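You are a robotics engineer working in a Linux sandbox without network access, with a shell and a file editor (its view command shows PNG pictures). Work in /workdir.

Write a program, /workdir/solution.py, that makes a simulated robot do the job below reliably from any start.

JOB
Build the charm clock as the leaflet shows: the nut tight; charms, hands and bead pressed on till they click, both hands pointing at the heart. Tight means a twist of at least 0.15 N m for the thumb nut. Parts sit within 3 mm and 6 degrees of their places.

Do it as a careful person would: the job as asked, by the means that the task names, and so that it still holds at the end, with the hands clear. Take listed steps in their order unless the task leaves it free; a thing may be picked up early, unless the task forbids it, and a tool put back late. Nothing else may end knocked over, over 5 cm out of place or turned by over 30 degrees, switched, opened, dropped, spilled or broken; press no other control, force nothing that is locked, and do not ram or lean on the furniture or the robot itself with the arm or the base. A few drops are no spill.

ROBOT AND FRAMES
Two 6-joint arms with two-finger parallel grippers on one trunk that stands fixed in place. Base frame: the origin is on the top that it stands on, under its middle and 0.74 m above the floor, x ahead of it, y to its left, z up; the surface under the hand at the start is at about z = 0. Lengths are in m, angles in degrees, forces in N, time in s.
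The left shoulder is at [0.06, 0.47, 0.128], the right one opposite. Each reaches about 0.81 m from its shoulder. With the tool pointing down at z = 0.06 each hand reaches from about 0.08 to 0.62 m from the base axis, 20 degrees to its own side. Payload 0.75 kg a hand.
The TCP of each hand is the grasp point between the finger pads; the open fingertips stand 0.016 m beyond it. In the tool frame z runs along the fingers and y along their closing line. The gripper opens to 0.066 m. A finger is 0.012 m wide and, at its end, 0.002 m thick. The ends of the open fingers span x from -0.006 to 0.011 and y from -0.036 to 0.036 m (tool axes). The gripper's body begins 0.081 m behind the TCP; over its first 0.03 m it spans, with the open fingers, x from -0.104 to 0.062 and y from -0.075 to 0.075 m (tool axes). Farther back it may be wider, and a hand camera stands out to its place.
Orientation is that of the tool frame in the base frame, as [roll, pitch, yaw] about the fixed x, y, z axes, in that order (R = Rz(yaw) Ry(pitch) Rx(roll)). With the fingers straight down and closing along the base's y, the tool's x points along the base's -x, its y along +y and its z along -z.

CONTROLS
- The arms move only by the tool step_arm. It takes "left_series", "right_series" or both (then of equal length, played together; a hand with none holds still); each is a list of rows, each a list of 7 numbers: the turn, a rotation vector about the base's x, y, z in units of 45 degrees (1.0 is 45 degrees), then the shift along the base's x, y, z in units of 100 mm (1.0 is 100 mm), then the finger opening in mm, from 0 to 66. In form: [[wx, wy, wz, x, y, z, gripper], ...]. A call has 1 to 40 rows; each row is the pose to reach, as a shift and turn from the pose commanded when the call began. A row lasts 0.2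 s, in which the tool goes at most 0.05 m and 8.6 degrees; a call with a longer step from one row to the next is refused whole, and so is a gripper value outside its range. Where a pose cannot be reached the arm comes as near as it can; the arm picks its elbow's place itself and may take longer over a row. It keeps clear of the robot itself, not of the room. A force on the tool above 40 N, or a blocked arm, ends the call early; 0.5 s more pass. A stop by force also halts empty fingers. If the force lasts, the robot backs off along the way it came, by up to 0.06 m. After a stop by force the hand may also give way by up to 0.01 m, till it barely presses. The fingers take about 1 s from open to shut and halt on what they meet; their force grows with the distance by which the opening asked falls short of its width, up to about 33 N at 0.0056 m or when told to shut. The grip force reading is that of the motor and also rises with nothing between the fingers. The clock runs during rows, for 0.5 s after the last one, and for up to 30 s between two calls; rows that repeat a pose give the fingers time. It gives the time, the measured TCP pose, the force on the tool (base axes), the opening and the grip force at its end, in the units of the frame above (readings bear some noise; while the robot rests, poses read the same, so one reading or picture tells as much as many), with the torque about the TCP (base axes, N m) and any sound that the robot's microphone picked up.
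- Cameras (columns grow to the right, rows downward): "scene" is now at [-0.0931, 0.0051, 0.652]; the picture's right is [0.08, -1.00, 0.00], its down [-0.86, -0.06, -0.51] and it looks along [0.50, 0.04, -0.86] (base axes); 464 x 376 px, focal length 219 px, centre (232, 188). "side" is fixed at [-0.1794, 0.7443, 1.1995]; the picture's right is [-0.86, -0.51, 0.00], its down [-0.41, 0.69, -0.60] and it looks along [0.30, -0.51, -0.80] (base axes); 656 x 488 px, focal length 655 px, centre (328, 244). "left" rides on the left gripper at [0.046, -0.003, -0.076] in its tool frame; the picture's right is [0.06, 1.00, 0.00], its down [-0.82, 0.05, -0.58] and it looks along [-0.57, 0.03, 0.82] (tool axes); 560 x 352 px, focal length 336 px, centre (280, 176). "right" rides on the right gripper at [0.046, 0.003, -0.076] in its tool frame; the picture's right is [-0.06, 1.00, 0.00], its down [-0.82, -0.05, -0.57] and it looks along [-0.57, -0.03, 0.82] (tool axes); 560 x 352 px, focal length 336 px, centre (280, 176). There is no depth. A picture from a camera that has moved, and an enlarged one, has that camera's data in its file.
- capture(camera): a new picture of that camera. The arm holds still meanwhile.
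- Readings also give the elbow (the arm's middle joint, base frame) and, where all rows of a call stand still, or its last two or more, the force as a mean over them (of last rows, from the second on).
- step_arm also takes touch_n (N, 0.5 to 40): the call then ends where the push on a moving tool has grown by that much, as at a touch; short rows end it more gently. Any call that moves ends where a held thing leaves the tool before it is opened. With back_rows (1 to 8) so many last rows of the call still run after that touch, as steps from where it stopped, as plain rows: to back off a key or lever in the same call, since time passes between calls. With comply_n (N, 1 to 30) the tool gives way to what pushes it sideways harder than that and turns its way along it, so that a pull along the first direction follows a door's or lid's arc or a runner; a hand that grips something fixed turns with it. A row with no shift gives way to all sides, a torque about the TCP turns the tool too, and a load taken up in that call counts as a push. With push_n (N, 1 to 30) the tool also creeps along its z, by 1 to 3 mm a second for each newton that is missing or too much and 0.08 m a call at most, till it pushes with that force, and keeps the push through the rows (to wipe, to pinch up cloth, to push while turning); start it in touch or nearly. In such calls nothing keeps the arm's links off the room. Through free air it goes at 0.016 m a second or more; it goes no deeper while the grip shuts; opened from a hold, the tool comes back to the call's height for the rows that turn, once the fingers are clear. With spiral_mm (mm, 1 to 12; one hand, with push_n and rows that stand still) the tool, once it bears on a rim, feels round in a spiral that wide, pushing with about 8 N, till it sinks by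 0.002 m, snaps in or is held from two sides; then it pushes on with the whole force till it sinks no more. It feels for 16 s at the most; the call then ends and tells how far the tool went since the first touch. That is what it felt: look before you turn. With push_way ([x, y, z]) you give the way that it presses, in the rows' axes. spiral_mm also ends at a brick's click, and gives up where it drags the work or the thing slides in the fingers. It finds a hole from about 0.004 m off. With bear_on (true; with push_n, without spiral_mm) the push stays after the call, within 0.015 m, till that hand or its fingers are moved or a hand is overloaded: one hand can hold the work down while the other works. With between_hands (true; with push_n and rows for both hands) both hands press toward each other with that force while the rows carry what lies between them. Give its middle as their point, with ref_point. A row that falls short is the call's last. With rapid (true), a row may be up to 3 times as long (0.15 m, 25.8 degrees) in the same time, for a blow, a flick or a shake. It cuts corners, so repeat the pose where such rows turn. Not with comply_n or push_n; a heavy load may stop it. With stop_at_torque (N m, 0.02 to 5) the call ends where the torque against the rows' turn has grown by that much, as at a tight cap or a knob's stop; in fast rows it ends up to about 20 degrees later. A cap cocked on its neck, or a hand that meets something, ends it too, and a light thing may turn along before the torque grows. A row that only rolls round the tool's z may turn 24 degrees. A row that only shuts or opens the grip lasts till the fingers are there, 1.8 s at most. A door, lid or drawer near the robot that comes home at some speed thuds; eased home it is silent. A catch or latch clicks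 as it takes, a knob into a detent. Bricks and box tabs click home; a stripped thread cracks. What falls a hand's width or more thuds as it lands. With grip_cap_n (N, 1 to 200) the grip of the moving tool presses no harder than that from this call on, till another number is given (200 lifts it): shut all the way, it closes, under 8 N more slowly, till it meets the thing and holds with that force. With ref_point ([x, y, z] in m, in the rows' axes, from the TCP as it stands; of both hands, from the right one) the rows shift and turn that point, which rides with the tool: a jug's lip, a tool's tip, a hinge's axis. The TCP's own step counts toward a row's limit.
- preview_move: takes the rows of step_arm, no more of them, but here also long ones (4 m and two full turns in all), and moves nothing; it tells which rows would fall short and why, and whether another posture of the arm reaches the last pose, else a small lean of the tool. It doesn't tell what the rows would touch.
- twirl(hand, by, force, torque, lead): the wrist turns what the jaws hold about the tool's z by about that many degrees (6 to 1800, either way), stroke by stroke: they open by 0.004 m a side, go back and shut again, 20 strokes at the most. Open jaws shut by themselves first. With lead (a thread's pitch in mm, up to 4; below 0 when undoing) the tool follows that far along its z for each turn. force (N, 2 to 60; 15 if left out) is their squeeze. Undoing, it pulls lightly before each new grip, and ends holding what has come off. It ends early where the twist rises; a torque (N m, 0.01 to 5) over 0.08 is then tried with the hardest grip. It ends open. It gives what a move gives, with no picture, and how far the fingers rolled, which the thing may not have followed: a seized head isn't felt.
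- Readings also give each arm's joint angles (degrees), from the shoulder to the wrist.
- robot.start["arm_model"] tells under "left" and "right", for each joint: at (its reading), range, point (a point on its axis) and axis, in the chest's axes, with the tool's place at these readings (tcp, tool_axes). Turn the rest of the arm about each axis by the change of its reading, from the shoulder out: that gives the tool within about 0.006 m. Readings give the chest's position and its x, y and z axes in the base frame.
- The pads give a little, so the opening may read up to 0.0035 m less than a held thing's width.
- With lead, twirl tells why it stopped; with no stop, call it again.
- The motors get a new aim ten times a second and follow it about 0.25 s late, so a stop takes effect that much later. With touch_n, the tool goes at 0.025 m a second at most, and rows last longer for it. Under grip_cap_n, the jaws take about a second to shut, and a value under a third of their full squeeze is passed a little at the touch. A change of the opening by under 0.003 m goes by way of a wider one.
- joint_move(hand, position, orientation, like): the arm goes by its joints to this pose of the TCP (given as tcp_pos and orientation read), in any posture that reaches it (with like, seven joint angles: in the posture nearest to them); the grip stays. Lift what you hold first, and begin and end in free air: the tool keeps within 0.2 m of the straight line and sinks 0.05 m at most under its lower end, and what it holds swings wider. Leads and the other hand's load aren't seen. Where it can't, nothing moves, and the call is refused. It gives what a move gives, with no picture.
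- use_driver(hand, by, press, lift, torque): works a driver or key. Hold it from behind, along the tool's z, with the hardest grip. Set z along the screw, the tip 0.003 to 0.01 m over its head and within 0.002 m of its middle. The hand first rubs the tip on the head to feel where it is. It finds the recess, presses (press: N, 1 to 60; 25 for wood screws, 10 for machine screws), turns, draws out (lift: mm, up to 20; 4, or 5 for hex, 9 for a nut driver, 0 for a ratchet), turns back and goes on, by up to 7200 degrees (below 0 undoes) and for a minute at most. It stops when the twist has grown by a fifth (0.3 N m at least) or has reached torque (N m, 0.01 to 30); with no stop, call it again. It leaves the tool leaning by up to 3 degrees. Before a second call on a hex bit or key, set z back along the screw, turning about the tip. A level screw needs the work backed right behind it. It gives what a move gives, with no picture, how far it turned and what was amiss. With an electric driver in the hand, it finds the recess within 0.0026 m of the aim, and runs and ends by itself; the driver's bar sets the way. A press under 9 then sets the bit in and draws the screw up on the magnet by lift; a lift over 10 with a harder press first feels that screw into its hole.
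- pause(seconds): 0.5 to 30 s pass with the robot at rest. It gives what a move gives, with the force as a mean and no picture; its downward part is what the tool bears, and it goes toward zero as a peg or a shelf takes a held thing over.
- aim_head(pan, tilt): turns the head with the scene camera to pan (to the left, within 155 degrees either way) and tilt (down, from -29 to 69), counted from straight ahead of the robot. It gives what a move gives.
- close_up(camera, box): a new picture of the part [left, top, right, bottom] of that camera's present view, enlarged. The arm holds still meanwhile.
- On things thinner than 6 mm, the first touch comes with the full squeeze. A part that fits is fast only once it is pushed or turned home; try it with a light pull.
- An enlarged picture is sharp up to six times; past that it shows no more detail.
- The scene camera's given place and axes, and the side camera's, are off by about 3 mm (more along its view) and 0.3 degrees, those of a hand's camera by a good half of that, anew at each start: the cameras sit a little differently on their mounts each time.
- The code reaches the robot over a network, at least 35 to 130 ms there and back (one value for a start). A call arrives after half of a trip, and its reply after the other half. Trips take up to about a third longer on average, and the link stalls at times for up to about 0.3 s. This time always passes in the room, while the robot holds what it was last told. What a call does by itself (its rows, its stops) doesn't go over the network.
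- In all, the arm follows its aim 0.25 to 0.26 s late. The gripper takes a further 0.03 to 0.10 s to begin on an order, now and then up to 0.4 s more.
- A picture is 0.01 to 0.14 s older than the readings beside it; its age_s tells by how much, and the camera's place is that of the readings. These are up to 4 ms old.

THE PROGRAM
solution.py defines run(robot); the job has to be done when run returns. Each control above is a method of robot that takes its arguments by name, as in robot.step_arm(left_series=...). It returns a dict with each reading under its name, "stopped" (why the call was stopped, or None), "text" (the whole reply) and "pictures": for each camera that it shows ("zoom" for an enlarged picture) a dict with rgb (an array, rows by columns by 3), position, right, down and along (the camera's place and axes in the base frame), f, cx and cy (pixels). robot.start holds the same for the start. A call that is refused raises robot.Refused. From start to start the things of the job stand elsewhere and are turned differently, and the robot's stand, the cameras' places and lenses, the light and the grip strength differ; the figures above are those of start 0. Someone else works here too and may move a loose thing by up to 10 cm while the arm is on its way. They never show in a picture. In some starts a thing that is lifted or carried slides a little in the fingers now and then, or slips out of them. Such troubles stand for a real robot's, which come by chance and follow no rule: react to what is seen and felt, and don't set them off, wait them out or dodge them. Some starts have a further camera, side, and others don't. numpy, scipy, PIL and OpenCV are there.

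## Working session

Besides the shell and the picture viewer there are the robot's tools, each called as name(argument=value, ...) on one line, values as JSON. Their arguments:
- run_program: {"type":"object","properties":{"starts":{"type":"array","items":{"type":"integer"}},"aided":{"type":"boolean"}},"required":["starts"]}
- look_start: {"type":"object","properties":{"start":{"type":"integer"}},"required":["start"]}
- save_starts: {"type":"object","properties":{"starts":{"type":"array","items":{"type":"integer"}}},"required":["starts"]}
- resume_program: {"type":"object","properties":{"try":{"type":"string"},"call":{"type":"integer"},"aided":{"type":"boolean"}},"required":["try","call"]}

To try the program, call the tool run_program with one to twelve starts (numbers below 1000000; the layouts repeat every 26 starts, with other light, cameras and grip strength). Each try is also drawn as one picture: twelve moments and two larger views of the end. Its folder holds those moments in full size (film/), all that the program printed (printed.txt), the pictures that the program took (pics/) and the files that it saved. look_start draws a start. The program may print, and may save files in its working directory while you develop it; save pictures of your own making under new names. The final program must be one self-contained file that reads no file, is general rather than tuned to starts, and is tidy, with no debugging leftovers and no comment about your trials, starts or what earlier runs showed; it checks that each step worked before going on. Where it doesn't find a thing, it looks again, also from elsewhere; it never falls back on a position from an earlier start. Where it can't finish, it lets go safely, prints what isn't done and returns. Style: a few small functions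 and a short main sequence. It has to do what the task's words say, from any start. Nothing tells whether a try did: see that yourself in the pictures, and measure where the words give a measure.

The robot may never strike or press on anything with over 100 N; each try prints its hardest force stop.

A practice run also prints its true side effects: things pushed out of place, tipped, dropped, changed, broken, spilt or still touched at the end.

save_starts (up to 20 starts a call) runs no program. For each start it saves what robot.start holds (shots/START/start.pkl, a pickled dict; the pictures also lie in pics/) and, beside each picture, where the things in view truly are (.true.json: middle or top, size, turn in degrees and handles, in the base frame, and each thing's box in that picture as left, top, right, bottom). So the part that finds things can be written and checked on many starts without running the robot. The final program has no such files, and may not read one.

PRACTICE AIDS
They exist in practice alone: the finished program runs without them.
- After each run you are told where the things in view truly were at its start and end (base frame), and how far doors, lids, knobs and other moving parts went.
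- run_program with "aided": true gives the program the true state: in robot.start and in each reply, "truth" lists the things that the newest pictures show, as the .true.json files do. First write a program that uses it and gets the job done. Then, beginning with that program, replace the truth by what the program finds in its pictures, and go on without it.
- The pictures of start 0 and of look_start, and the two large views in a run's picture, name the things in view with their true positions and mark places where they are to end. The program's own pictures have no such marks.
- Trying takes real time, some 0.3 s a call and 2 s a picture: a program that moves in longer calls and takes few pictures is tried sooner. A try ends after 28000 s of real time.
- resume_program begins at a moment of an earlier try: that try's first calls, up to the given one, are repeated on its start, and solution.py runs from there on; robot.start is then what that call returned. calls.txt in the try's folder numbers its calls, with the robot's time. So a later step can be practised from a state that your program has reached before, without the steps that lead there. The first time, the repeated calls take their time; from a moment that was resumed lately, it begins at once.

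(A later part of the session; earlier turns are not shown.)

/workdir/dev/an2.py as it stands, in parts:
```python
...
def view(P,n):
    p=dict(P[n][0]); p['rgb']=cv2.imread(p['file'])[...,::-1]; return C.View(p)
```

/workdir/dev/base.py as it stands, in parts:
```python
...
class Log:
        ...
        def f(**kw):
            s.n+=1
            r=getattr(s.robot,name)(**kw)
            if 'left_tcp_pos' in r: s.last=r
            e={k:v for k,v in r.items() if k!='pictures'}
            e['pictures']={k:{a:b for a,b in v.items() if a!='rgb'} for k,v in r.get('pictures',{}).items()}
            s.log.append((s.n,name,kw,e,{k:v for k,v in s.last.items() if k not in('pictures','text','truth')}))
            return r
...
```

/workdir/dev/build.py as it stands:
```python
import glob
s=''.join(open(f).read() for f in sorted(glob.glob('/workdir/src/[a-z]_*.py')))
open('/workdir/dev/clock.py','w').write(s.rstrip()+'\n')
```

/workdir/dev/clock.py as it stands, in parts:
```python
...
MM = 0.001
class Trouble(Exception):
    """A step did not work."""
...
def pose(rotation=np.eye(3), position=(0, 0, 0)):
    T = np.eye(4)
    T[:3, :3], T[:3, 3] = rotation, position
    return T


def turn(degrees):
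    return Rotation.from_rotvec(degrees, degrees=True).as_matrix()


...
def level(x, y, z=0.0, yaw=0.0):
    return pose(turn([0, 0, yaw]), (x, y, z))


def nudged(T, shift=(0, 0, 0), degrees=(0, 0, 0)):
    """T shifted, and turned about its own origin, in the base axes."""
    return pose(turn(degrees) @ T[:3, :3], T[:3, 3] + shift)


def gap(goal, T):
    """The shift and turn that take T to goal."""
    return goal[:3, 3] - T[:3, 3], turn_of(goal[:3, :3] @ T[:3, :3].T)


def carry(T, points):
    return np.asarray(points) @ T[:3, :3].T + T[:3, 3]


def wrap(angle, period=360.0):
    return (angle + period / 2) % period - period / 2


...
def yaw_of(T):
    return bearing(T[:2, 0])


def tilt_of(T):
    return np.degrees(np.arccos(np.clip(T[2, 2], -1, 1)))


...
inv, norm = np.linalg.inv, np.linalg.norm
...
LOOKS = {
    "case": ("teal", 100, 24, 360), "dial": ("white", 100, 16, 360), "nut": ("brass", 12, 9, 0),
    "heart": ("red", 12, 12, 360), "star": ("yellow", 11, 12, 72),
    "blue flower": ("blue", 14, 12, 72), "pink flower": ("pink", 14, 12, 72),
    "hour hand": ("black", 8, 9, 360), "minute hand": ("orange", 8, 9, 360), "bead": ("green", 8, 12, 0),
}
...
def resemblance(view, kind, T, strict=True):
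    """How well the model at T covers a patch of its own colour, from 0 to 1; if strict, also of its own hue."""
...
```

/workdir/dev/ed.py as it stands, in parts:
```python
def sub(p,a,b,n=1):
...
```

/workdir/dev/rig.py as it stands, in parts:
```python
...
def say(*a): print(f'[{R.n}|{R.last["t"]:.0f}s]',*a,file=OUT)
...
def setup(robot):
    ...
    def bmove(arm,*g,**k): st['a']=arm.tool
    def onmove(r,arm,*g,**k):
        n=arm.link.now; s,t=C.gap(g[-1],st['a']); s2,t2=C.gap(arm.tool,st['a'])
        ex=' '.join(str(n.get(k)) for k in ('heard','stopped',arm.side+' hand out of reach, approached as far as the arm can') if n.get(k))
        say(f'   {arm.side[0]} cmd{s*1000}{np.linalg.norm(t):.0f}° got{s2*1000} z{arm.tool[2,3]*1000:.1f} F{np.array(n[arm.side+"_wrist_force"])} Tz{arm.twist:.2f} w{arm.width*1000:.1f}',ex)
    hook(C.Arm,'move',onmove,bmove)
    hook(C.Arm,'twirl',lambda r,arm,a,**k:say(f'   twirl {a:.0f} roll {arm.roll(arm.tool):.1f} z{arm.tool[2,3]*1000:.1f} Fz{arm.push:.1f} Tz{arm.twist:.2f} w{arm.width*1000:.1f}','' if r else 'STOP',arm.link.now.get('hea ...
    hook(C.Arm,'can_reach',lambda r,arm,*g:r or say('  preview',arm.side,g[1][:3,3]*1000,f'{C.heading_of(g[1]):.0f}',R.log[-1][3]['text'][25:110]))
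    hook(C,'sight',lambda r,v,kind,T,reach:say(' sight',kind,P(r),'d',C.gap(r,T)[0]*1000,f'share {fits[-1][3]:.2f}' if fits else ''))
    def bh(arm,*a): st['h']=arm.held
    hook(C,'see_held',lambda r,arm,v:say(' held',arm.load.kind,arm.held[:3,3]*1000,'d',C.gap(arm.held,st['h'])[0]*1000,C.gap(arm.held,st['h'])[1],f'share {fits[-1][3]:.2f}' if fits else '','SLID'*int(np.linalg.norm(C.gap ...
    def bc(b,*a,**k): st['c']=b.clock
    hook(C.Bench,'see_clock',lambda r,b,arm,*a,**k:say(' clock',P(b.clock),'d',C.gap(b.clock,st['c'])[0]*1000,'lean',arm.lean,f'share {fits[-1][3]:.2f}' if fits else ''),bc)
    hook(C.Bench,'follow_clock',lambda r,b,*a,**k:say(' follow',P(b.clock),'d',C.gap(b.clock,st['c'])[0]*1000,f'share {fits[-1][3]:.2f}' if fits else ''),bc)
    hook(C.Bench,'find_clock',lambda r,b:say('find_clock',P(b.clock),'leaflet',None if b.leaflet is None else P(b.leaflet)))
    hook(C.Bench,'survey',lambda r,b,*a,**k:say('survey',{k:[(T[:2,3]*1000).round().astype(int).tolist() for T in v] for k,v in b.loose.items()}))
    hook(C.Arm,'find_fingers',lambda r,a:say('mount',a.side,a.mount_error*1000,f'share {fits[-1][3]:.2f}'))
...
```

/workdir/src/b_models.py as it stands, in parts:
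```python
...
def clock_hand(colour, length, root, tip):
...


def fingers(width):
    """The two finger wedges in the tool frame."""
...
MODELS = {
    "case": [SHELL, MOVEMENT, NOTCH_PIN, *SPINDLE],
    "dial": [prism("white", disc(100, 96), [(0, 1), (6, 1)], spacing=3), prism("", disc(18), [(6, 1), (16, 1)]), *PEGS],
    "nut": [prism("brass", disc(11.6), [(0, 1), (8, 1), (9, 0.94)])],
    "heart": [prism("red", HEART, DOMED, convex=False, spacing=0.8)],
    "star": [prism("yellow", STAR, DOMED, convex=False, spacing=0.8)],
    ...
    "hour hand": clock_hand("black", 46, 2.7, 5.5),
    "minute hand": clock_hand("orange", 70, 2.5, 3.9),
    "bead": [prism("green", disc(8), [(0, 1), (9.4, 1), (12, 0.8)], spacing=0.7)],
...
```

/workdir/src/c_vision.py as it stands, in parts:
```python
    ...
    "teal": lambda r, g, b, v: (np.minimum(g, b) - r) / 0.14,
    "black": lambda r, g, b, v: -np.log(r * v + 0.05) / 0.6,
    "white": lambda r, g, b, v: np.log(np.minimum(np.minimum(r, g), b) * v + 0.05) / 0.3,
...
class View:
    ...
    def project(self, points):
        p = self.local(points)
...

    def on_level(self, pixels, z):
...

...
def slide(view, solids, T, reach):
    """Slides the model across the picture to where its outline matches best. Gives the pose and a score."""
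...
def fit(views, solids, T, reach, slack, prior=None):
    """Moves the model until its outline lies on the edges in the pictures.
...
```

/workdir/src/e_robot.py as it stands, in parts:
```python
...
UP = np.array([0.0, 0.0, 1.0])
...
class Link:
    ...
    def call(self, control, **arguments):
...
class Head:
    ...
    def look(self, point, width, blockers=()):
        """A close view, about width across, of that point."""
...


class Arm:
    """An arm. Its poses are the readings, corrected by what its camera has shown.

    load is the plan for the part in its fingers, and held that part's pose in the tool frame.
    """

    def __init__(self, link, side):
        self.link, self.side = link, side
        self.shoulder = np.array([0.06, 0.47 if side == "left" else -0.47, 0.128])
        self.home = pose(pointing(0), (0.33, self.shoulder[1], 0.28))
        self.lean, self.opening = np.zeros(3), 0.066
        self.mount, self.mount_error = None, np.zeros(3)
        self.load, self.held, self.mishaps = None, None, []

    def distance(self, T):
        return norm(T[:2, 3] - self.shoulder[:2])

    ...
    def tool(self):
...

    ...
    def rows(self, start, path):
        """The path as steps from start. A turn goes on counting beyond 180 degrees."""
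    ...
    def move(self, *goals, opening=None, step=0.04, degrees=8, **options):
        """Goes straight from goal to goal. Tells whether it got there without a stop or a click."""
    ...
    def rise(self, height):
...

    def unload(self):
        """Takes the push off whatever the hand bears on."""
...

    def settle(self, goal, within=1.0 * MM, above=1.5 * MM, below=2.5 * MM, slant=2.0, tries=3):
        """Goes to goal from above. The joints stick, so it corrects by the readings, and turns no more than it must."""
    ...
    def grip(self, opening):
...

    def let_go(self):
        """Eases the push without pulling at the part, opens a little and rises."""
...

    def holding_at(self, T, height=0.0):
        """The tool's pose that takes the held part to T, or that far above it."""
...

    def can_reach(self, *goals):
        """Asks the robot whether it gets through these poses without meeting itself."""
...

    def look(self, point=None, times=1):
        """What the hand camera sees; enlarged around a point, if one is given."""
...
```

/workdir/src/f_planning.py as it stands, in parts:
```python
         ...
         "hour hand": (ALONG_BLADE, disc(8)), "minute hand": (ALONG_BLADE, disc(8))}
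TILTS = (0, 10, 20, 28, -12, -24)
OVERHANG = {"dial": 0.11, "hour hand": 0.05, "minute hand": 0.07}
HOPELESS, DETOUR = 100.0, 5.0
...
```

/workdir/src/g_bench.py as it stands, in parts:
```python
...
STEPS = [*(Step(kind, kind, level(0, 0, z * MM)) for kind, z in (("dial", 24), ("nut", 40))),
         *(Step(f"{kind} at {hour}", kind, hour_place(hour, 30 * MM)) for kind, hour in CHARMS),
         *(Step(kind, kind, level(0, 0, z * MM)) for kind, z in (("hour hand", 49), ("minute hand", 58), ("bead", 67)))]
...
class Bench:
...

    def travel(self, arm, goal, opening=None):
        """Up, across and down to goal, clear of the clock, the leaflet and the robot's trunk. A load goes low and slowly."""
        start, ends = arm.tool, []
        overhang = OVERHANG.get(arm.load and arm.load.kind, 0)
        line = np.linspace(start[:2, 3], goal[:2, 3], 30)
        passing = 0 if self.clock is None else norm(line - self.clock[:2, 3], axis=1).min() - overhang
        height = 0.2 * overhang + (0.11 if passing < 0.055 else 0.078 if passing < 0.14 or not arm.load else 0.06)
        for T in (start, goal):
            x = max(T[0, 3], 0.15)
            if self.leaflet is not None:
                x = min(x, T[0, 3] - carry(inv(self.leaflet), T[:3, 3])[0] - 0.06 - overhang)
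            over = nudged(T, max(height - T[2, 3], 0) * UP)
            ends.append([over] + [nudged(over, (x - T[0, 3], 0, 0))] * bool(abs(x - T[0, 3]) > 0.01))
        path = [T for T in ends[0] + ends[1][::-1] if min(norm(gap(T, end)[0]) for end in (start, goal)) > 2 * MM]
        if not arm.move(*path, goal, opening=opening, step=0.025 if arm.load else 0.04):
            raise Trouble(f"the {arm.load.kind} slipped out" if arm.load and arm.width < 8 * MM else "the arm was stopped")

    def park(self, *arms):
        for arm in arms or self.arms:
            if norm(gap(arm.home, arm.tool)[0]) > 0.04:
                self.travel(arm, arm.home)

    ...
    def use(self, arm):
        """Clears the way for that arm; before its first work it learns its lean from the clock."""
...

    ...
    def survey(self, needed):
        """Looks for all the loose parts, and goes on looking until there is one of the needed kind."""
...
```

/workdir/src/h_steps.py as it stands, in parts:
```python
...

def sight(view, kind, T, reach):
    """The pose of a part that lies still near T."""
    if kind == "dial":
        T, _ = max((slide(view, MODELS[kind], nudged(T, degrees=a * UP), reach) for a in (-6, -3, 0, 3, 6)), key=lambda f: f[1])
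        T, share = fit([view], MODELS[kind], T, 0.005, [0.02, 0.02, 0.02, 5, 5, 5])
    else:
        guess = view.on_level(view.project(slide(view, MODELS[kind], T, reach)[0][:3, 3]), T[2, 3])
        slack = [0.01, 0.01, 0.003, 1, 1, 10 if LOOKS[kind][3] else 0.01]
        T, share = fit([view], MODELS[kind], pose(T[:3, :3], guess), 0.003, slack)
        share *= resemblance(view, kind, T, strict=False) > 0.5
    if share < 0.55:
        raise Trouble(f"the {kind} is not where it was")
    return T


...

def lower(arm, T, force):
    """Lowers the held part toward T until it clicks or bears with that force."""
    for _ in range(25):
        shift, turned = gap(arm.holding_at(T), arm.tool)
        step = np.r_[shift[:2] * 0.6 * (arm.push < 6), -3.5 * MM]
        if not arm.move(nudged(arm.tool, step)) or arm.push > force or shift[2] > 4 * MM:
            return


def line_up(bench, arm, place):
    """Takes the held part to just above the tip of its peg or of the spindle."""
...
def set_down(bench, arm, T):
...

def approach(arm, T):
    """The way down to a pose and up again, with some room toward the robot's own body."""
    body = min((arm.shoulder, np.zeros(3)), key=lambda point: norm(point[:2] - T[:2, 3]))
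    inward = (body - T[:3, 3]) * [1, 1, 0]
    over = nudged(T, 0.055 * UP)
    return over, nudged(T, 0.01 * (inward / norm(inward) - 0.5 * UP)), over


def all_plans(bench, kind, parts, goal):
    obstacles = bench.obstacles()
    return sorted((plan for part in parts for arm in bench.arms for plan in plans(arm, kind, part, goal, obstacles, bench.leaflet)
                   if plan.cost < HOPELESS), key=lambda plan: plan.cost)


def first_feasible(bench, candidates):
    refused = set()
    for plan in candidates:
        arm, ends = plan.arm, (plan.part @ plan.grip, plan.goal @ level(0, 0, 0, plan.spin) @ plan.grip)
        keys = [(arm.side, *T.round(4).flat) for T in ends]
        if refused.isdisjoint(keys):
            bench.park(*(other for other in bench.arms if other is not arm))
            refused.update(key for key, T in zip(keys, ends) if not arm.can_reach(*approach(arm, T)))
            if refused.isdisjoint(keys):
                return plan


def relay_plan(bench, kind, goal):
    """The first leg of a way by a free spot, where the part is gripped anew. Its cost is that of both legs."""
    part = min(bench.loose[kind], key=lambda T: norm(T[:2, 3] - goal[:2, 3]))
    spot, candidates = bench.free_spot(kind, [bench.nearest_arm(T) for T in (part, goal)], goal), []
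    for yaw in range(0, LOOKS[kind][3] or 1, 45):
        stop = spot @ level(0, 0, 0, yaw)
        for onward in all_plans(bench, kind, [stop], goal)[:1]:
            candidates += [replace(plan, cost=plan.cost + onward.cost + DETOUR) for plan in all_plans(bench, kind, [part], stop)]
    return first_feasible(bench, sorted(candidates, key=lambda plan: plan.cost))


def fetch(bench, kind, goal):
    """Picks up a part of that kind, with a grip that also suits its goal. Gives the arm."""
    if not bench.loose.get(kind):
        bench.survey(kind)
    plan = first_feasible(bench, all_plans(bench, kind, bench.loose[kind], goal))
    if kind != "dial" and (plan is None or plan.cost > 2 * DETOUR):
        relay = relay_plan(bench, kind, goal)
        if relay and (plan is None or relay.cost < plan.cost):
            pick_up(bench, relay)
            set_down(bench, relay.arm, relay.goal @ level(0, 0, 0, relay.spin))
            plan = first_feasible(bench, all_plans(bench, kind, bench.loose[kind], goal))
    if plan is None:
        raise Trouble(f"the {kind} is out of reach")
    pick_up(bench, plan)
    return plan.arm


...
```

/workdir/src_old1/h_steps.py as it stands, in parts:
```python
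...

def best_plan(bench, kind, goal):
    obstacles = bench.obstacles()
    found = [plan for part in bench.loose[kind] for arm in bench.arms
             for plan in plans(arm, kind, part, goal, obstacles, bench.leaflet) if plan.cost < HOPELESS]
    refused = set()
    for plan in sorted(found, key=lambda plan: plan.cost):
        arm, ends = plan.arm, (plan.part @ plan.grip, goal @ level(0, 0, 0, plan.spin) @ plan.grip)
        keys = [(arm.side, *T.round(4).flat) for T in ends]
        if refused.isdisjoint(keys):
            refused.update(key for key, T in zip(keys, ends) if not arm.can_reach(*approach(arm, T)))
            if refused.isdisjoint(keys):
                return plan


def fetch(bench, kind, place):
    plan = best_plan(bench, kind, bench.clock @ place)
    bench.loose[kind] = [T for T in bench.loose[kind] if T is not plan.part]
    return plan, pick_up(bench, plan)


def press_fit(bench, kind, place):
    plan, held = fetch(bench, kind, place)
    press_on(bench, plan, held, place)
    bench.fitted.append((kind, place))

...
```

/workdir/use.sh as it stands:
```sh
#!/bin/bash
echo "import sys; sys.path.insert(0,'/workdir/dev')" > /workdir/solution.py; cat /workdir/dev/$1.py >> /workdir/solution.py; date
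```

View /tmp/m.png

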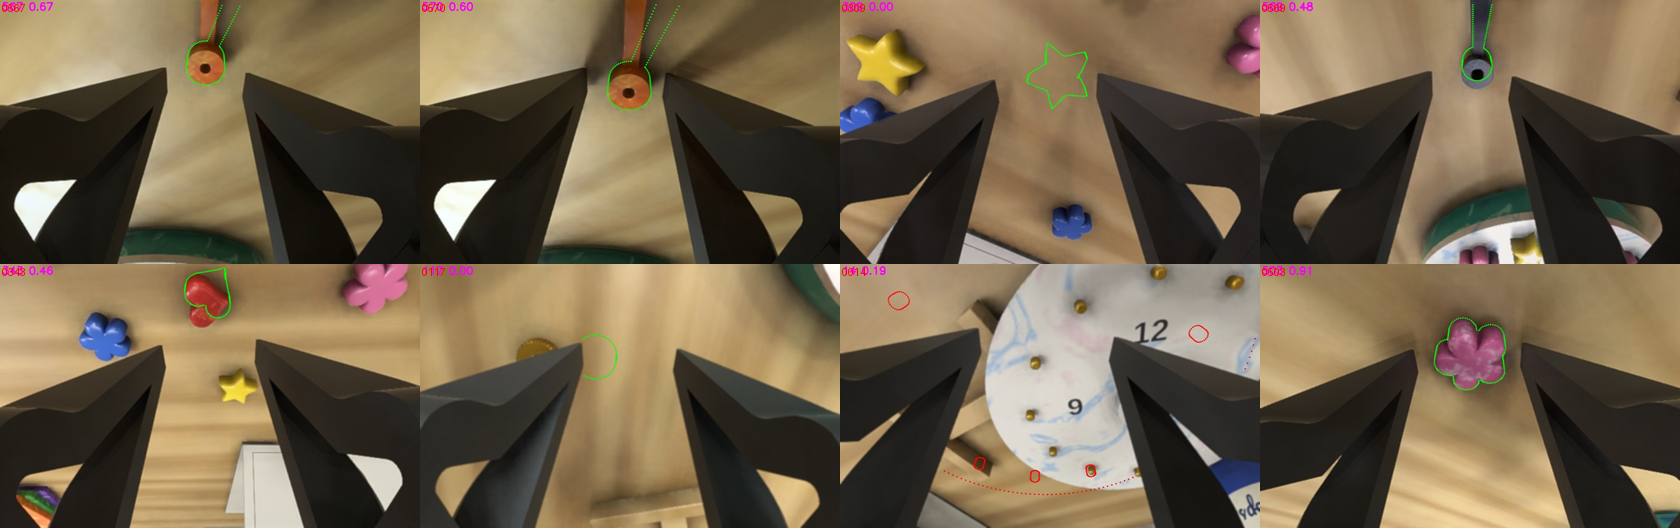

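```bash
cd /workdir; R=runs/028_start; grep -E 'survey|PICK nut' ${R}136/out.txt | head -6 | cut -c1-70; sed -n '/^\[4[78][0-9]|.*PICK pink/,/^\[506|/p' ${R}140/out.txt | tail -32 | cut -c1-120; grep -B1 -A12 '^\[343|.*!! sight' ${R}135/out.txt | grep -E 'PICK|survey' | cut -c1-110;  grep -m1 'PICK heart' ${R}135/out.txt
```

```text
[67|50s] survey {'nut': [[491, 100]], 'heart': [[194, -487]], 'star': 
[69|50s] PICK nut left cost 5.2 at [490.6 100.1   0.0] y1.1 t0.0 headi
[113|91s] survey {'nut': [[490, 100]], 'heart': [[194, -487]], 'star':
[115|91s] PICK nut left cost 5.4 at [490.4 100.1   0.0] y0.0 t0.0 head
[131|107s] survey {'nut': [[539, 112]], 'heart': [[194, -487]], 'star'
[133|107s] PICK nut left cost 7.6 at [539.3 112.4   0.0] y1.3 t0.0 hea
[478|532s] PICK pink flower right cost 1.9 at [ 150.5 -330.4    0.0] y25.8 t0.0 heading 44 tilt -10 spin 288
[479|536s]    r cmd[ -12.5 -313.8  -14.4]53° got[ -13.5 -309.0    4.2] z74.4 F[-0.9 -0.4  1.4] Tz-0.01 w41.5 
[480|536s]  sight pink flower [ 154.2 -325.1   -3.5] y28.7 t0.4 d [ 3.8  5.3 -3.5] share 0.87
[481|537s]    r cmd[  8.9   4.1 -36.0]3° got[  9.1   3.3 -35.5] z38.6 F[0.1 0.1 1.6] Tz0.03 w41.5 
[482|538s]    r cmd[-0.2  0.8 -4.1]0° got[-0.6  0.9 -3.6] z35.0 F[0.7 0.0 1.5] Tz-0.03 w41.5 
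[483|538s]  sight pink flower [ 150.7 -327.0    0.9] y29.3 t0.3 d [-3.5 -1.9  4.4] share 0.91
[484|539s]    r cmd[ -2.7  -2.8 -12.1]1° got[-2.0 -2.8 -9.5] z25.4 F[-0.1  0.7  1.8] Tz-0.03 w41.5 
[485|540s]    r cmd[-0.7  0.0 -4.7]0° got[-0.2  0.0 -1.3] z24.1 F[-0.5 -0.6  2.2] Tz0.01 w41.5 row 1 (row 1: the arm wou
[486|541s]    r cmd[-0.5  0.0 -3.4]0° got[ 0.0 -0.1 -0.1] z24.0 F[0.1 0.6 1.0] Tz-0.01 w41.5 row 1 (row 1: the arm would
[487|541s]  sight pink flower [ 150.4 -326.7    0.8] y29.7 t1.0 d [-0.4  0.3 -0.1] share 0.94
[488|542s]    r cmd[-0.2 -0.2 -3.5]0° got[ 0.3 -0.7 -0.2] z23.9 F[-0.1  0.3  0.8] Tz-0.02 w41.5 row 1 (row 1: the arm wo
[489|543s]    r cmd[-0.5  0.5 -3.3]0° got[ 0.0  0.0 -0.1] z23.8 F[ 0.8 -0.6  1.2] Tz-0.01 w41.5 row 1 (row 1: the arm wo
[490|544s]    r cmd[-0.5  0.5 -3.2]0° got[-0.1 -0.1 -0.1] z23.7 F[-0.1 -0.7  1.8] Tz0.01 w41.5 row 1 (row 1: the arm wou
[491|544s]  sight pink flower [ 150.3 -326.8    1.0] y29.9 t1.3 d [-0.1 -0.1  0.1] share 0.92
[492|545s]    r cmd[-0.0  0.0 -3.2]0° got[ 0.2 -0.5 -0.3] z23.6 F[ 0.7 -0.3  1.8] Tz0.01 w41.5 row 1 (row 1: the arm wou
[493|546s]    r cmd[-0.3  0.6 -2.9]0° got[ 0.0 -0.4  0.1] z23.7 F[-0.2  0.0  1.8] Tz-0.03 w41.5 
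[494|547s]    r cmd[-0.3  1.0 -3.0]0° got[ 0.0  0.0 -0.1] z23.6 F[ 0.2 -0.1  1.5] Tz0.01 w41.5 
[495|547s]  sight pink flower [ 150.3 -326.8    0.9] y30.2 t1.6 d [-0.0  0.0 -0.1] share 0.92
[496|548s]    r cmd[ 0.1  0.3 -3.0]0° got[ 0.2 -0.8 -0.1] z23.5 F[ 0.5 -0.1  0.3] Tz-0.02 w41.5 
[497|549s]    r cmd[-0.1  1.1 -2.9]0° got[ 0.0 -0.1  0.0] z23.5 F[0.1 0.3 0.6] Tz0.00 w41.5 row 1 (row 1: the arm would 
[498|550s]    r cmd[-0.1  1.2 -2.9]0° got[ 0.0  0.0 -0.1] z23.4 F[-0.3  0.2  1.1] Tz-0.01 w41.5 
[499|550s]  sight pink flower [ 150.3 -326.8    0.8] y30.1 t1.8 d [ 0.0 -0.0 -0.1] share 0.92
[500|551s]    r cmd[ 0.3  0.4 -2.8]0° got[ 0.2 -0.8  0.1] z23.4 F[-0.9  0.0  1.3] Tz-0.01 w41.5 row 1 (row 1: the arm wo
[501|552s]    r cmd[ 0.1  1.2 -2.9]0° got[ 0.0  0.0 -0.1] z23.3 F[ 0.0 -0.5  0.8] Tz0.00 w41.5 row 1 (row 1: the arm wou
[502|553s]    r cmd[ 0.1  1.2 -2.8]0° got[0.0 0.0 0.0] z23.3 F[-0.2  0.1  0.9] Tz-0.01 w41.5 row 1 (row 1: the arm would
[503|553s]  sight pink flower [ 150.4 -326.7    0.7] y30.1 t1.8 d [ 0.0  0.1 -0.1] share 0.91
[504|554s]    r cmd[ 0.4  0.6 -2.8]0° got[ 0.2 -0.8  0.0] z23.2 F[ 0.4 -0.9  1.6] Tz-0.01 w41.5 row 1 (row 1: the arm wo
[505|554s]    r cmd[ 0.2  1.4 -2.8]0° got[0.0 0.0 0.0] z23.2 F[0.1 0.2 0.5] Tz0.01 w41.5 row 1 (row 1: the arm would mee
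[506|555s]    r cmd[ 0.2  1.4 -2.8]0° got[0.0 0.0 0.0] z23.2 F[ 0.8 -0.8  0.6] Tz0.00 w41.5 
[355|264s] survey {'heart': [[371, -273]], 'star': [[333, -345], [434, -255], [116, -159]], 'blue flower': [[2
[357|264s] PICK heart right cost 1.6 at [ 370.5 -272.9    0.0] y-83.5 t0.0 heading -40 tilt -10 spin 0
[323|218s] PICK heart right cost 12.3 at [ 179.3 -425.8    0.0] y-83.4 t0.0 heading 7 tilt 24 spin 0
```

```bash
cd /workdir; cat dev/ed.py; cp -r src src_old2; cat > /tmp/e.py <<'EOF'
import sys; sys.path.insert(0,'/workdir/dev')
from ed import *
S='/workdir/src/'
sub(S+'b_models.py','clock_hand("orange", 70, 2.5, 3.9)','clock_hand("orange", 70, 3.0, 3.9)')
sub(S+'c_vision.py','-np.log(r * v + 0.05) / 0.6,','-np.log(r * v + 0.05) / 0.6 - np.maximum(r - b, 0) / 0.3,')
def between(path,a,b,new):
    s=open(path).read(); i=s.index(a); j=s.index(b,i); open(path,'w').write(s[:i]+new+s[j:])
between(S+'g_bench.py','    def travel(','    def park(','''    def route(self, arm, goal):
        """The way up, across and down to goal, clear of the clock, the leaflet, the robot's trunk and the arm's own foot."""
        start, ends = arm.tool, []
        overhang = OVERHANG.get(arm.load and arm.load.kind, 0)
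        line = np.linspace(start[:2, 3], goal[:2, 3], 30)
        passing = 0 if self.clock is None else norm(line - self.clock[:2, 3], axis=1).min() - overhang
        height = 0.2 * overhang + (0.11 if passing < 0.055 else 0.078 if passing < 0.14 or not arm.load else 0.06)
        for T in (start, goal):
            over = nudged(T, max(height - T[2, 3], 0) * UP)
            out = nudged(over, (T[:3, 3] - arm.shoulder) * [1, 1, 0] * max(0.22 / arm.distance(T) - 1, 0))
            x = max(out[0, 3], 0.15)
            if self.leaflet is not None:
                x = min(x, out[0, 3] - carry(inv(self.leaflet), out[:3, 3])[0] - 0.06 - overhang)
            stops = [T, over, out, nudged(out, (x - out[0, 3], 0, 0))]
            ends.append([stop for last, stop in zip(stops, stops[1:]) if norm(gap(stop, last)[0]) > 5 * MM])
        return [*ends[0], *ends[1][::-1], goal]

    def travel(self, arm, goal, opening=None):
        if not arm.move(*self.route(arm, goal), opening=opening, step=0.025 if arm.load else 0.04):
            raise Trouble(f"the {arm.load.kind} slipped out" if arm.load and arm.width < 8 * MM else "the arm was stopped")

''')
between(S+'h_steps.py','def sight(','def lower(','''def sight(view, kind, T, reach, depth=3 * MM):
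    """The pose of a part that lies still within reach of T, and about that depth above or below it."""
    model, period = MODELS[kind], LOOKS[kind][3]
    if kind == "dial":
        T, _ = max((slide(view, model, nudged(T, degrees=a * UP), reach) for a in (-6, -3, 0, 3, 6)), key=lambda f: f[1])
        T, share = fit([view], model, T, 0.005, [0.02, 0.02, 0.02, 5, 5, 5])
    else:
        yaws = range(0, period if period and reach > 0.01 else 1, 12)
        starts = sorted((slide(view, model, T @ level(0, 0, 0, wrap(a, period or 1)), reach) for a in yaws), key=lambda f: -f[1])
        T, share = max((fit([view], model, pose(S[:3, :3], view.on_level(view.project(S[:3, 3]), T[2, 3])), 0.003,
                            [0.01, 0.01, depth, 1, 1, 10 if period else 0.01]) for S, _ in starts[:3]), key=lambda f: f[1])
        share *= resemblance(view, kind, T, strict=False) > 0.5
    if share < 0.55:
        raise Trouble(f"the {kind} is not where it was")
    return T


def get_around(arm, plan, T):
    """Lowers the open fingers around the part at T, correcting by the camera. Gives the part's pose."""
    arm.settle(nudged(T @ plan.grip, 0.015 * UP), within=2 * MM, above=5 * MM, below=8 * MM, tries=2)
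    depth = 3 * MM
    for attempt in range(6):
        ground = min(carry(arm.tool, finger.rings[1])[:, 2].min() for finger in fingers(arm.width)) - T[2, 3]
        if arm.push > 4.5 and 0 < ground < 6 * MM and plan.kind != "dial":
            T, depth = nudged(T, ground * UP), 0.1 * MM
        T = sight(arm.look(), plan.kind, T, 0.005, depth)
        shift, turned = gap(T @ plan.grip, arm.tool)
        front, side, _ = np.abs(shift * [1, 1, 0] @ arm.tool[:3, :3]) / MM
        if front < 1.5 + attempt / 4 and side < 2 and -shift[2] / MM < 1.5 + attempt / 2 and norm(turned) < 4 and arm.push < 8:
            return T
        if arm.push > 4.5:
            arm.rise(0.018)
        arm.settle(T @ plan.grip)
    raise Trouble(f"the fingers did not get around the {plan.kind}")


def pick_up(bench, plan):
    """Takes the part as planned; or, if it lies turned another way, notes that and leaves it. Tells which."""
    arm, kind, grasp = plan.arm, plan.kind, plan.part @ plan.grip
    bench.use(arm)
    bench.travel(arm, nudged(grasp, 0.036 * UP + 0.006 * grasp[:3, 0] * [1, 1, 0]), opening=plan.width + 14 * MM)
    T = sight(arm.look(), kind, plan.part, 0.022)
    if norm(gap(T, plan.part)[1]) > 15:
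        plan.part[:] = level(*T[:2, 3], plan.part[2, 3], yaw_of(T))
        return False
    T = get_around(arm, plan, T)
    held = inv(arm.tool) @ T
    arm.grip(0)
    if not -5 * MM < arm.width - plan.width < 2 * MM:
        raise Trouble(f"the {kind} is not between the fingers")
    arm.load = plan
    arm.held = arm.taken = nudged(held, (0, inv(plan.grip)[1, 3] - held[1, 3], 0))
    bench.loose[kind] = [T for T in bench.loose[kind] if T is not plan.part]
    return True


def see_held(arm, view):
    """Finds where the part now sits between the fingers."""
    kind, taken = arm.load.kind, arm.tool @ arm.taken
    if arm.width < 8 * MM:
        raise Trouble(f"the {kind} slipped out")
    model, spin = MODELS[kind], bool(LOOKS[kind][3])
    found = [fit([view], model, arm.tool @ arm.held, 0.0015, [0.002, 0.002, 0.0005, 0.7, 0.7, 0.01 + 5 * spin], taken)]
    if found[0][1] < 0.7:
        pads = arm.tool @ level(3 * MM, 0, 12.6 * MM)
        starts = [slide(view, model, pads @ pose(turn([0, pivot, 0])) @ inv(pads) @ taken @ level(0, 0, 0, yaw), 0.006)
                  for pivot in range(-80, 81, 20) for yaw in (0, -18, 18, 36, -36)[:1 + 4 * spin]]
        found += [fit([view], model, T, 0.002, [0.003, 0.003, 0.003, 8, 8, 0.01 + 8 * spin])
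                  for T, _ in sorted(starts, key=lambda f: -f[1])[:5]]
        found += [fit([view], model, slide(view, model, T, 0.006)[0], 0.002, [0.003, 0.003, 0.001, 0.7, 0.7, 0.01 + 8 * spin])
                  for T in (taken,)]
    T, share = max(found, key=lambda f: f[1] - min(tilt_of(inv(taken) @ f[0]) / 50, 0.25))
    if share > 0.5:
        arm.held = inv(arm.tool) @ T
    if share <= 0.5 or norm(gap(T, taken)[1]) > 15:
        raise Trouble(f"the {kind} has turned between the fingers")
    view.blockers += [(solid, T) for solid in model]
    view.mask = None


''')
sub(S+'h_steps.py','''        found += [fit([view], model, slide(view, model, T, 0.006)[0], 0.002, [0.003, 0.003, 0.001, 0.7, 0.7, 0.01 + 8 * spin])
                  for T in (taken,)]
''','''        found += [fit([view], model, slide(view, model, taken, 0.006)[0], 0.002, [0.003, 0.003, 0.001, 0.7, 0.7, 0.01 + 8 * spin])]
''')
sub(S+'e_robot.py','self.load, self.held, self.mishaps = None, None, []','self.load, self.taken, self.held, self.mishaps = None, None, None, []')
sub(S+'e_robot.py',"load is the plan for the part in its fingers, and held that part's pose in the tool frame.","load is the plan for the part in its fingers; taken and held are that part's first and present pose in the tool frame.")
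between(S+'h_steps.py','def approach(','def all_plans(','''def reachable(bench, arm, T, room):
    """Whether the arm gets down to T, with that much room toward the robot's own body."""
    body = min((arm.shoulder, np.zeros(3)), key=lambda point: norm(point[:2] - T[:2, 3]))
    inward = (body - T[:3, 3]) * [1, 1, 0]
    return arm.can_reach(*bench.route(arm, nudged(T, 0.036 * UP)), nudged(T, room * (inward / norm(inward) - 0.5 * UP)))


''')
between(S+'h_steps.py','def first_feasible(','def relay_plan(','''def first_feasible(bench, candidates, room):
    known = {}
    for plan in candidates:
        arm, ends = plan.arm, (plan.part @ plan.grip, plan.goal @ level(0, 0, 0, plan.spin) @ plan.grip)
        keys = [(arm.side, *T.round(4).flat) for T in ends]
        for key, T in zip(keys, ends):
            if key not in known and all(known.get(other, True) for other in keys):
                bench.park(*(other for other in bench.arms if other is not arm))
                known[key] = reachable(bench, arm, T, room)
        if all(known.get(key) for key in keys):
            return plan


''')
sub(S+'h_steps.py','def relay_plan(bench, kind, goal):','def relay_plan(bench, kind, goal, room):')
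sub(S+'h_steps.py','sorted(candidates, key=lambda plan: plan.cost))','sorted(candidates, key=lambda plan: plan.cost), room)')
between(S+'h_steps.py','def fetch(','# -----','''def best_plan(bench, kind, goal):
    for room in (10 * MM, 2 * MM):
        found = [first_feasible(bench, all_plans(bench, kind, bench.loose[kind], goal), room)]
        if kind != "dial" and (found[0] is None or found[0].cost > 2 * DETOUR):
            found.append(relay_plan(bench, kind, goal, room))
        if any(found):
            return min(filter(None, found), key=lambda plan: plan.cost)
    raise Trouble(f"the {kind} is out of reach")


def fetch(bench, kind, goal):
    """Picks up a part of that kind, with a grip that also suits its goal. Gives the arm."""
    if not bench.loose.get(kind):
        bench.survey(kind)
    for _ in range(4):
        plan = best_plan(bench, kind, goal)
        if pick_up(bench, plan):
            if plan.goal is goal:
                return plan.arm
            set_down(bench, plan.arm, plan.goal @ level(0, 0, 0, plan.spin))
    raise Trouble(f"no good grip on the {kind} was found")


''')
sub(S+'f_planning.py','TILTS = (0, 10, 20, 28, -12, -24)','TILTS = (0, 10, 20, 28, -12, -22, -32)')
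EOF
python3 /tmp/e.py && python3 dev/build.py && cd dev && python3 -c "import clock" && cat > t6.py <<'EOF'
from rig import *
import rig
@guarded
def run(robot):
    C.STEPS[2:14]=[]
    def press(b,step):
        arm=C.fetch(b,step.kind,b.clock@step.place); place0=step.place@C.level(0,0,0,arm.load.spin)
        offs=[(0,0),(1.5,0),(-1.5,0),(0,1.5),(0,-1.5),(2.5,0),(-2.5,0),(0,2.5),(0,0),(0,0),(0,0)]
        for k,off in enumerate(offs):
            ax=arm.holding_at(b.clock@place0)[:3,:2]*[[1],[1],[0]]; ax/=np.linalg.norm(ax,axis=0)
            place=C.inv(b.clock)@C.nudged(b.clock@place0,ax@off/1000)
            clicks=b.link.clicks
            C.line_up(b,arm,place)
            C.lower(arm,b.clock@place,7)
            e=C.gap(arm.tool@arm.held,b.clock@place0)[0]*1000
            say('RESULT',step.kind,off,'click' if b.link.clicks>clicks else 'no',e@ax,f'{e[2]:.1f} F{arm.push:.0f}')
            if b.link.clicks==clicks:
                t=b.link.now['t']
                r=b.link.call('step_arm',**arm.rows(arm.tool,[arm.tool]*3),push_n=10,spiral_mm=3)
                e=C.gap(arm.tool@arm.held,b.clock@place0)[0]*1000
                say('RESULT   spiral','click' if b.link.clicks>clicks else 'no',e@ax,f'{e[2]:.1f} F{arm.push:.0f} t{r["t"]-t:.0f}',[l for l in r['text'].split('\n') if not l.startswith(('left','right_','chest','head','t:','right j','heard'))])
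            if b.link.clicks>clicks and (k>=8 or step.kind=='hour hand'): return arm.let_go()
            arm.unload(); arm.rise(0.03)
            if arm.width<0.008: raise C.Trouble('stayed on')
    C.press_fit=press
    C.run(robot)
EOF
cd ..; ./use.sh t6
```

```text
def sub(p,a,b,n=1):
    p='/workdir/'+p; s=open(p).read(); assert a in s,(p,a); assert n==0 or s.count(a)==n,(p,a,s.count(a)); open(p,'w').write(s.replace(a,b))
def span(p,a,b,new):
    p='/workdir/'+p; s=open(p).read(); i=s.index(a); j=s.index(b,i) if b else len(s); open(p,'w').write(s[:i]+new+s[j:])Traceback (most recent call last):
  File "/tmp/e.py", line 4, in <module>
    sub(S+'b_models.py','clock_hand("orange", 70, 2.5, 3.9)','clock_hand("orange", 70, 3.0, 3.9)')
    ~~~^^^^^^^^^^^^^^^^^^^^^^^^^^^^^^^^^^^^^^^^^^^^^^^^^^^^^^^^^^^^^^^^^^^^^^^^^^^^^^^^^^^^^^^^^^^
  File "/workdir/dev/ed.py", line 2, in sub
    p='/workdir/'+p; s=open(p).read(); assert a in s,(p,a); assert n==0 or s.count(a)==n,(p,a,s.count(a)); open(p,'w').write(s.replace(a,b))
                       ~~~~^^^
FileNotFoundError: [Errno 2] No such file or directory: '/workdir//workdir/src/b_models.py'
bash: ./use.sh: No such file or directory
```

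run_program(starts=[133,140,136], aided=true)

```text
start 133: the program ran to its end; ended at 15 s after 16 calls; force stops 0; side effects: ck bead is still touched; picture: runs/032_start133/film.png
truly, at the start (base frame, m): clock case middle [0.205, -0.023, 0.037], turned -88.0 degrees; clock dial middle [0.343, 0.289, 0.02], turned 6.0 degrees; thumb nut middle [0.111, 0.172, 0.005], turned -151.0 degrees; flower charm middle [0.178, -0.199, 0.006], turned -17.0 degrees; star charm middle [0.18, -0.258, 0.006], turned -157.0 degrees; flower charm middle [0.099, -0.242, 0.006], turned 112.0 degrees; heart charm middle [0.171, -0.396, 0.006], turned 118.0 degrees; flower charm middle [0.254, -0.183, 0.006], turned 55.0 degrees; flower charm middle [0.261, -0.25, 0.006], turned -23.0 degrees; star charm middle [0.235, -0.31, 0.006], turned 84.0 degrees; flower charm middle [0.254, -0.368, 0.006], turned -180.0 degrees; flower charm middle [0.398, -0.172, 0.006], turned 125.0 degrees; star charm middle [0.316, -0.25, 0.006], turned 166.0 degrees; flower charm middle [0.396, -0.307, 0.006], turned -155.0 degrees; flower charm middle [0.298, -0.331, 0.006], turned -85.0 degrees; hour hand middle [0.17, 0.193, 0.005], turned -8.0 degrees
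truly, at the end (base frame, m): clock case middle [0.205, -0.023, 0.037], turned -88.0 degrees; clock dial middle [0.343, 0.289, 0.02], turned 6.0 degrees; thumb nut middle [0.111, 0.172, 0.005], turned -151.0 degrees; flower charm middle [0.178, -0.199, 0.006], turned -17.0 degrees; star charm middle [0.18, -0.258, 0.006], turned -157.0 degrees; flower charm middle [0.099, -0.242, 0.006], turned 112.0 degrees; heart charm middle [0.171, -0.396, 0.006], turned 118.0 degrees; flower charm middle [0.254, -0.183, 0.006], turned 55.0 degrees; flower charm middle [0.261, -0.25, 0.006], turned -23.0 degrees; star charm middle [0.235, -0.31, 0.006], turned 84.0 degrees; flower charm middle [0.254, -0.368, 0.006], turned -180.0 degrees; flower charm middle [0.398, -0.172, 0.006], turned 125.0 degrees; star charm middle [0.316, -0.25, 0.006], turned 166.0 degrees; flower charm middle [0.396, -0.307, 0.006], turned -155.0 degrees; flower charm middle [0.298, -0.331, 0.006], turned -85.0 degrees; hour hand middle [0.17, 0.193, 0.005], turned -8.0 degrees
Traceback (most recent call last):
  File "/workdir/dev/rig.py", line 28, in g
    try: r=f(*a,**k)
           ~^^^^^^^^
  File "/workdir/dev/clock.py", line 944, in see_clock
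    raise Trouble("the clock is not where it was")
clock.Trouble: the clock is not where it was

start 140: the program ran to its end; ended at 8 s after 6 calls; force stops 0; side effects: none; picture: runs/032_start140/film.png
truly, at the start (base frame, m): clock case middle [0.236, -0.007, 0.037], turned -16.0 degrees; clock dial middle [0.499, 0.275, 0.021], turned 55.0 degrees; thumb nut middle [0.407, 0.289, 0.005], turned -147.0 degrees; flower charm middle [0.303, -0.219, 0.006], turned 92.0 degrees; star charm middle [0.222, -0.263, 0.006], turned -75.0 degrees; flower charm middle [0.147, -0.327, 0.006], turned -118.0 degrees; heart charm middle [0.24, -0.346, 0.006], turned 77.0 degrees; flower charm middle [0.423, -0.108, 0.006], turned -76.0 degrees; flower charm middle [0.362, -0.196, 0.006], turned 142.0 degrees; star charm middle [0.381, -0.306, 0.006], turned 15.0 degrees; flower charm middle [0.345, -0.378, 0.006], turned 112.0 degrees; flower charm middle [0.52, -0.083, 0.006], turned 13.0 degrees; star charm middle [0.492, -0.213, 0.006], turned -109.0 degrees; flower charm middle [0.418, -0.244, 0.006], turned 102.0 degrees; flower charm middle [0.323, -0.285, 0.006], turned 80.0 degrees; hour hand middle [0.179, 0.176, 0.005], turned -23.0 degrees
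truly, at the end (base frame, m): clock case middle [0.236, -0.007, 0.037], turned -16.0 degrees; clock dial middle [0.499, 0.275, 0.021], turned 55.0 degrees; thumb nut middle [0.407, 0.289, 0.005], turned -147.0 degrees; flower charm middle [0.303, -0.219, 0.006], turned 92.0 degrees; star charm middle [0.222, -0.263, 0.006], turned -75.0 degrees; flower charm middle [0.147, -0.327, 0.006], turned -118.0 degrees; heart charm middle [0.24, -0.346, 0.006], turned 77.0 degrees; flower charm middle [0.423, -0.108, 0.006], turned -76.0 degrees; flower charm middle [0.362, -0.196, 0.006], turned 142.0 degrees; star charm middle [0.381, -0.306, 0.006], turned 15.0 degrees; flower charm middle [0.345, -0.378, 0.006], turned 112.0 degrees; flower charm middle [0.52, -0.083, 0.006], turned 13.0 degrees; star charm middle [0.492, -0.213, 0.006], turned -109.0 degrees; flower charm middle [0.418, -0.244, 0.006], turned 102.0 degrees; flower charm middle [0.323, -0.285, 0.006], turned 80.0 degrees; hour hand middle [0.179, 0.176, 0.005], turned -23.0 degrees
Traceback (most recent call last):
  File "/workdir/dev/rig.py", line 28, in g
    try: r=f(*a,**k)
           ~^^^^^^^^
  File "/workdir/dev/clock.py", line 1043, in sight
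    raise Trouble(f"the {kind} is not where it was")
clock.Trouble: the bead is not where it was

start 136: the program ran to its end; ended at 7 s after 6 calls; force stops 0; side effects: none; picture: runs/032_start136/film.png
truly, at the start (base frame, m): clock case middle [0.343, -0.015, 0.037], turned -95.0 degrees; clock dial middle [0.435, 0.365, 0.02], turned 63.0 degrees; thumb nut middle [0.489, 0.101, 0.005], turned 152.0 degrees; flower charm middle [0.213, -0.274, 0.006], turned -39.0 degrees; star charm middle [0.124, -0.175, 0.006], turned -39.0 degrees; flower charm middle [0.152, -0.278, 0.006], turned 111.0 degrees; heart charm middle [0.188, -0.484, 0.006], turned -64.0 degrees; flower charm middle [0.267, -0.217, 0.006], turned 169.0 degrees; flower charm middle [0.36, -0.218, 0.006], turned 36.0 degrees; star charm middle [0.288, -0.283, 0.006], turned 24.0 degrees; flower charm middle [0.221, -0.412, 0.006], turned -148.0 degrees; flower charm middle [0.455, -0.229, 0.006], turned 112.0 degrees; star charm middle [0.35, -0.304, 0.006], turned -180.0 degrees; flower charm middle [0.339, -0.389, 0.006], turned -95.0 degrees; flower charm middle [0.404, -0.368, 0.006], turned -61.0 degrees; hour hand middle [0.194, 0.191, 0.005], turned 31.0 degrees
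truly, at the end (base frame, m): clock case middle [0.343, -0.015, 0.037], turned -95.0 degrees; clock dial middle [0.435, 0.365, 0.02], turned 63.0 degrees; thumb nut middle [0.489, 0.101, 0.005], turned 152.0 degrees; flower charm middle [0.213, -0.274, 0.006], turned -39.0 degrees; star charm middle [0.124, -0.175, 0.006], turned -39.0 degrees; flower charm middle [0.152, -0.278, 0.006], turned 111.0 degrees; heart charm middle [0.188, -0.484, 0.006], turned -64.0 degrees; flower charm middle [0.267, -0.217, 0.006], turned 169.0 degrees; flower charm middle [0.36, -0.218, 0.006], turned 36.0 degrees; star charm middle [0.288, -0.283, 0.006], turned 24.0 degrees; flower charm middle [0.221, -0.412, 0.006], turned -148.0 degrees; flower charm middle [0.455, -0.229, 0.006], turned 112.0 degrees; star charm middle [0.35, -0.304, 0.006], turned -180.0 degrees; flower charm middle [0.339, -0.389, 0.006], turned -95.0 degrees; flower charm middle [0.404, -0.368, 0.006], turned -61.0 degrees; hour hand middle [0.194, 0.191, 0.005], turned 31.0 degrees
Traceback (most recent call last):
  File "/workdir/dev/rig.py", line 28, in g
    try: r=f(*a,**k)
           ~^^^^^^^^
  File "/workdir/dev/clock.py", line 1043, in sight
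    raise Trouble(f"the {kind} is not where it was")
clock.Trouble: the bead is not where it was
```

```bash
cd /workdir; grep -hE 'RESULT|!! [a-z_]* |Error|END|SLID|EVENT' runs/032*/out.txt | cut -c1-230
```

```text
[16|15s] !! see_clock the clock is not where it was
[16|15s] END real 30s
[6|7s] !! sight the bead is not where it was
[6|7s] !! pick_up the bead is not where it was
[6|7s] END real 9s
[6|8s] !! sight the bead is not where it was
[6|8s] !! pick_up the bead is not where it was
[6|8s] END real 10s
```

```bash
cd /workdir; sed -i "s#^S='/workdir/src/'#S='src/'#" /tmp/e.py; python3 /tmp/e.py && python3 dev/build.py && (cd dev && python3 -c "import clock; print('ok')"); cat > dev/t6.py <<'EOF'
from rig import *
import rig
@guarded
def run(robot):
    C.STEPS[2:14]=[]
    def press(b,step):
        arm=C.fetch(b,step.kind,b.clock@step.place); place0=step.place@C.level(0,0,0,arm.load.spin)
        offs=[(0,0),(1.5,0),(-1.5,0),(0,1.5),(0,-1.5),(2.5,0),(-2.5,0),(0,2.5),(0,0),(0,0),(0,0)]
        for k,off in enumerate(offs):
            ax=arm.holding_at(b.clock@place0)[:3,:2]*[[1],[1],[0]]; ax/=np.linalg.norm(ax,axis=0)
            place=C.inv(b.clock)@C.nudged(b.clock@place0,ax@off/1000)
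            clicks=b.link.clicks
            C.line_up(b,arm,place)
            C.lower(arm,b.clock@place,7)
            e=C.gap(arm.tool@arm.held,b.clock@place0)[0]*1000
            say('RESULT',step.kind,off,'click' if b.link.clicks>clicks else 'no',e@ax,f'{e[2]:.1f} F{arm.push:.0f}')
            if b.link.clicks==clicks:
                t=b.link.now['t']
                r=b.link.call('step_arm',**arm.rows(arm.tool,[arm.tool]*3),push_n=10,spiral_mm=3)
                e=C.gap(arm.tool@arm.held,b.clock@place0)[0]*1000
                say('RESULT   spiral','click' if b.link.clicks>clicks else 'no',e@ax,f'{e[2]:.1f} F{arm.push:.0f} t{r["t"]-t:.0f}',[l for l in r['text'].split('\n') if not l.startswith(('left','right_','chest','head','t:','right j','heard'))])
            if b.link.clicks>clicks and (k>=8 or step.kind=='hour hand'): return arm.let_go()
            arm.unload(); arm.rise(0.03)
            if arm.width<0.008: raise C.Trouble('stayed on')
        raise C.Trouble('no click')
    C.press_fit=press
    C.run(robot)
EOF
sed -i "s/hook(C,'sight',lambda r,v,kind,T,reach:/hook(C,'sight',lambda r,v,kind,T,*a:/" dev/rig.py; ./use.sh t6; cat solution.py | head -5
```

```text
ok
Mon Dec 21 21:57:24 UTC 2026
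import sys; sys.path.insert(0,'/workdir/dev')
from rig import *
import rig
@guarded
def run(robot):
```

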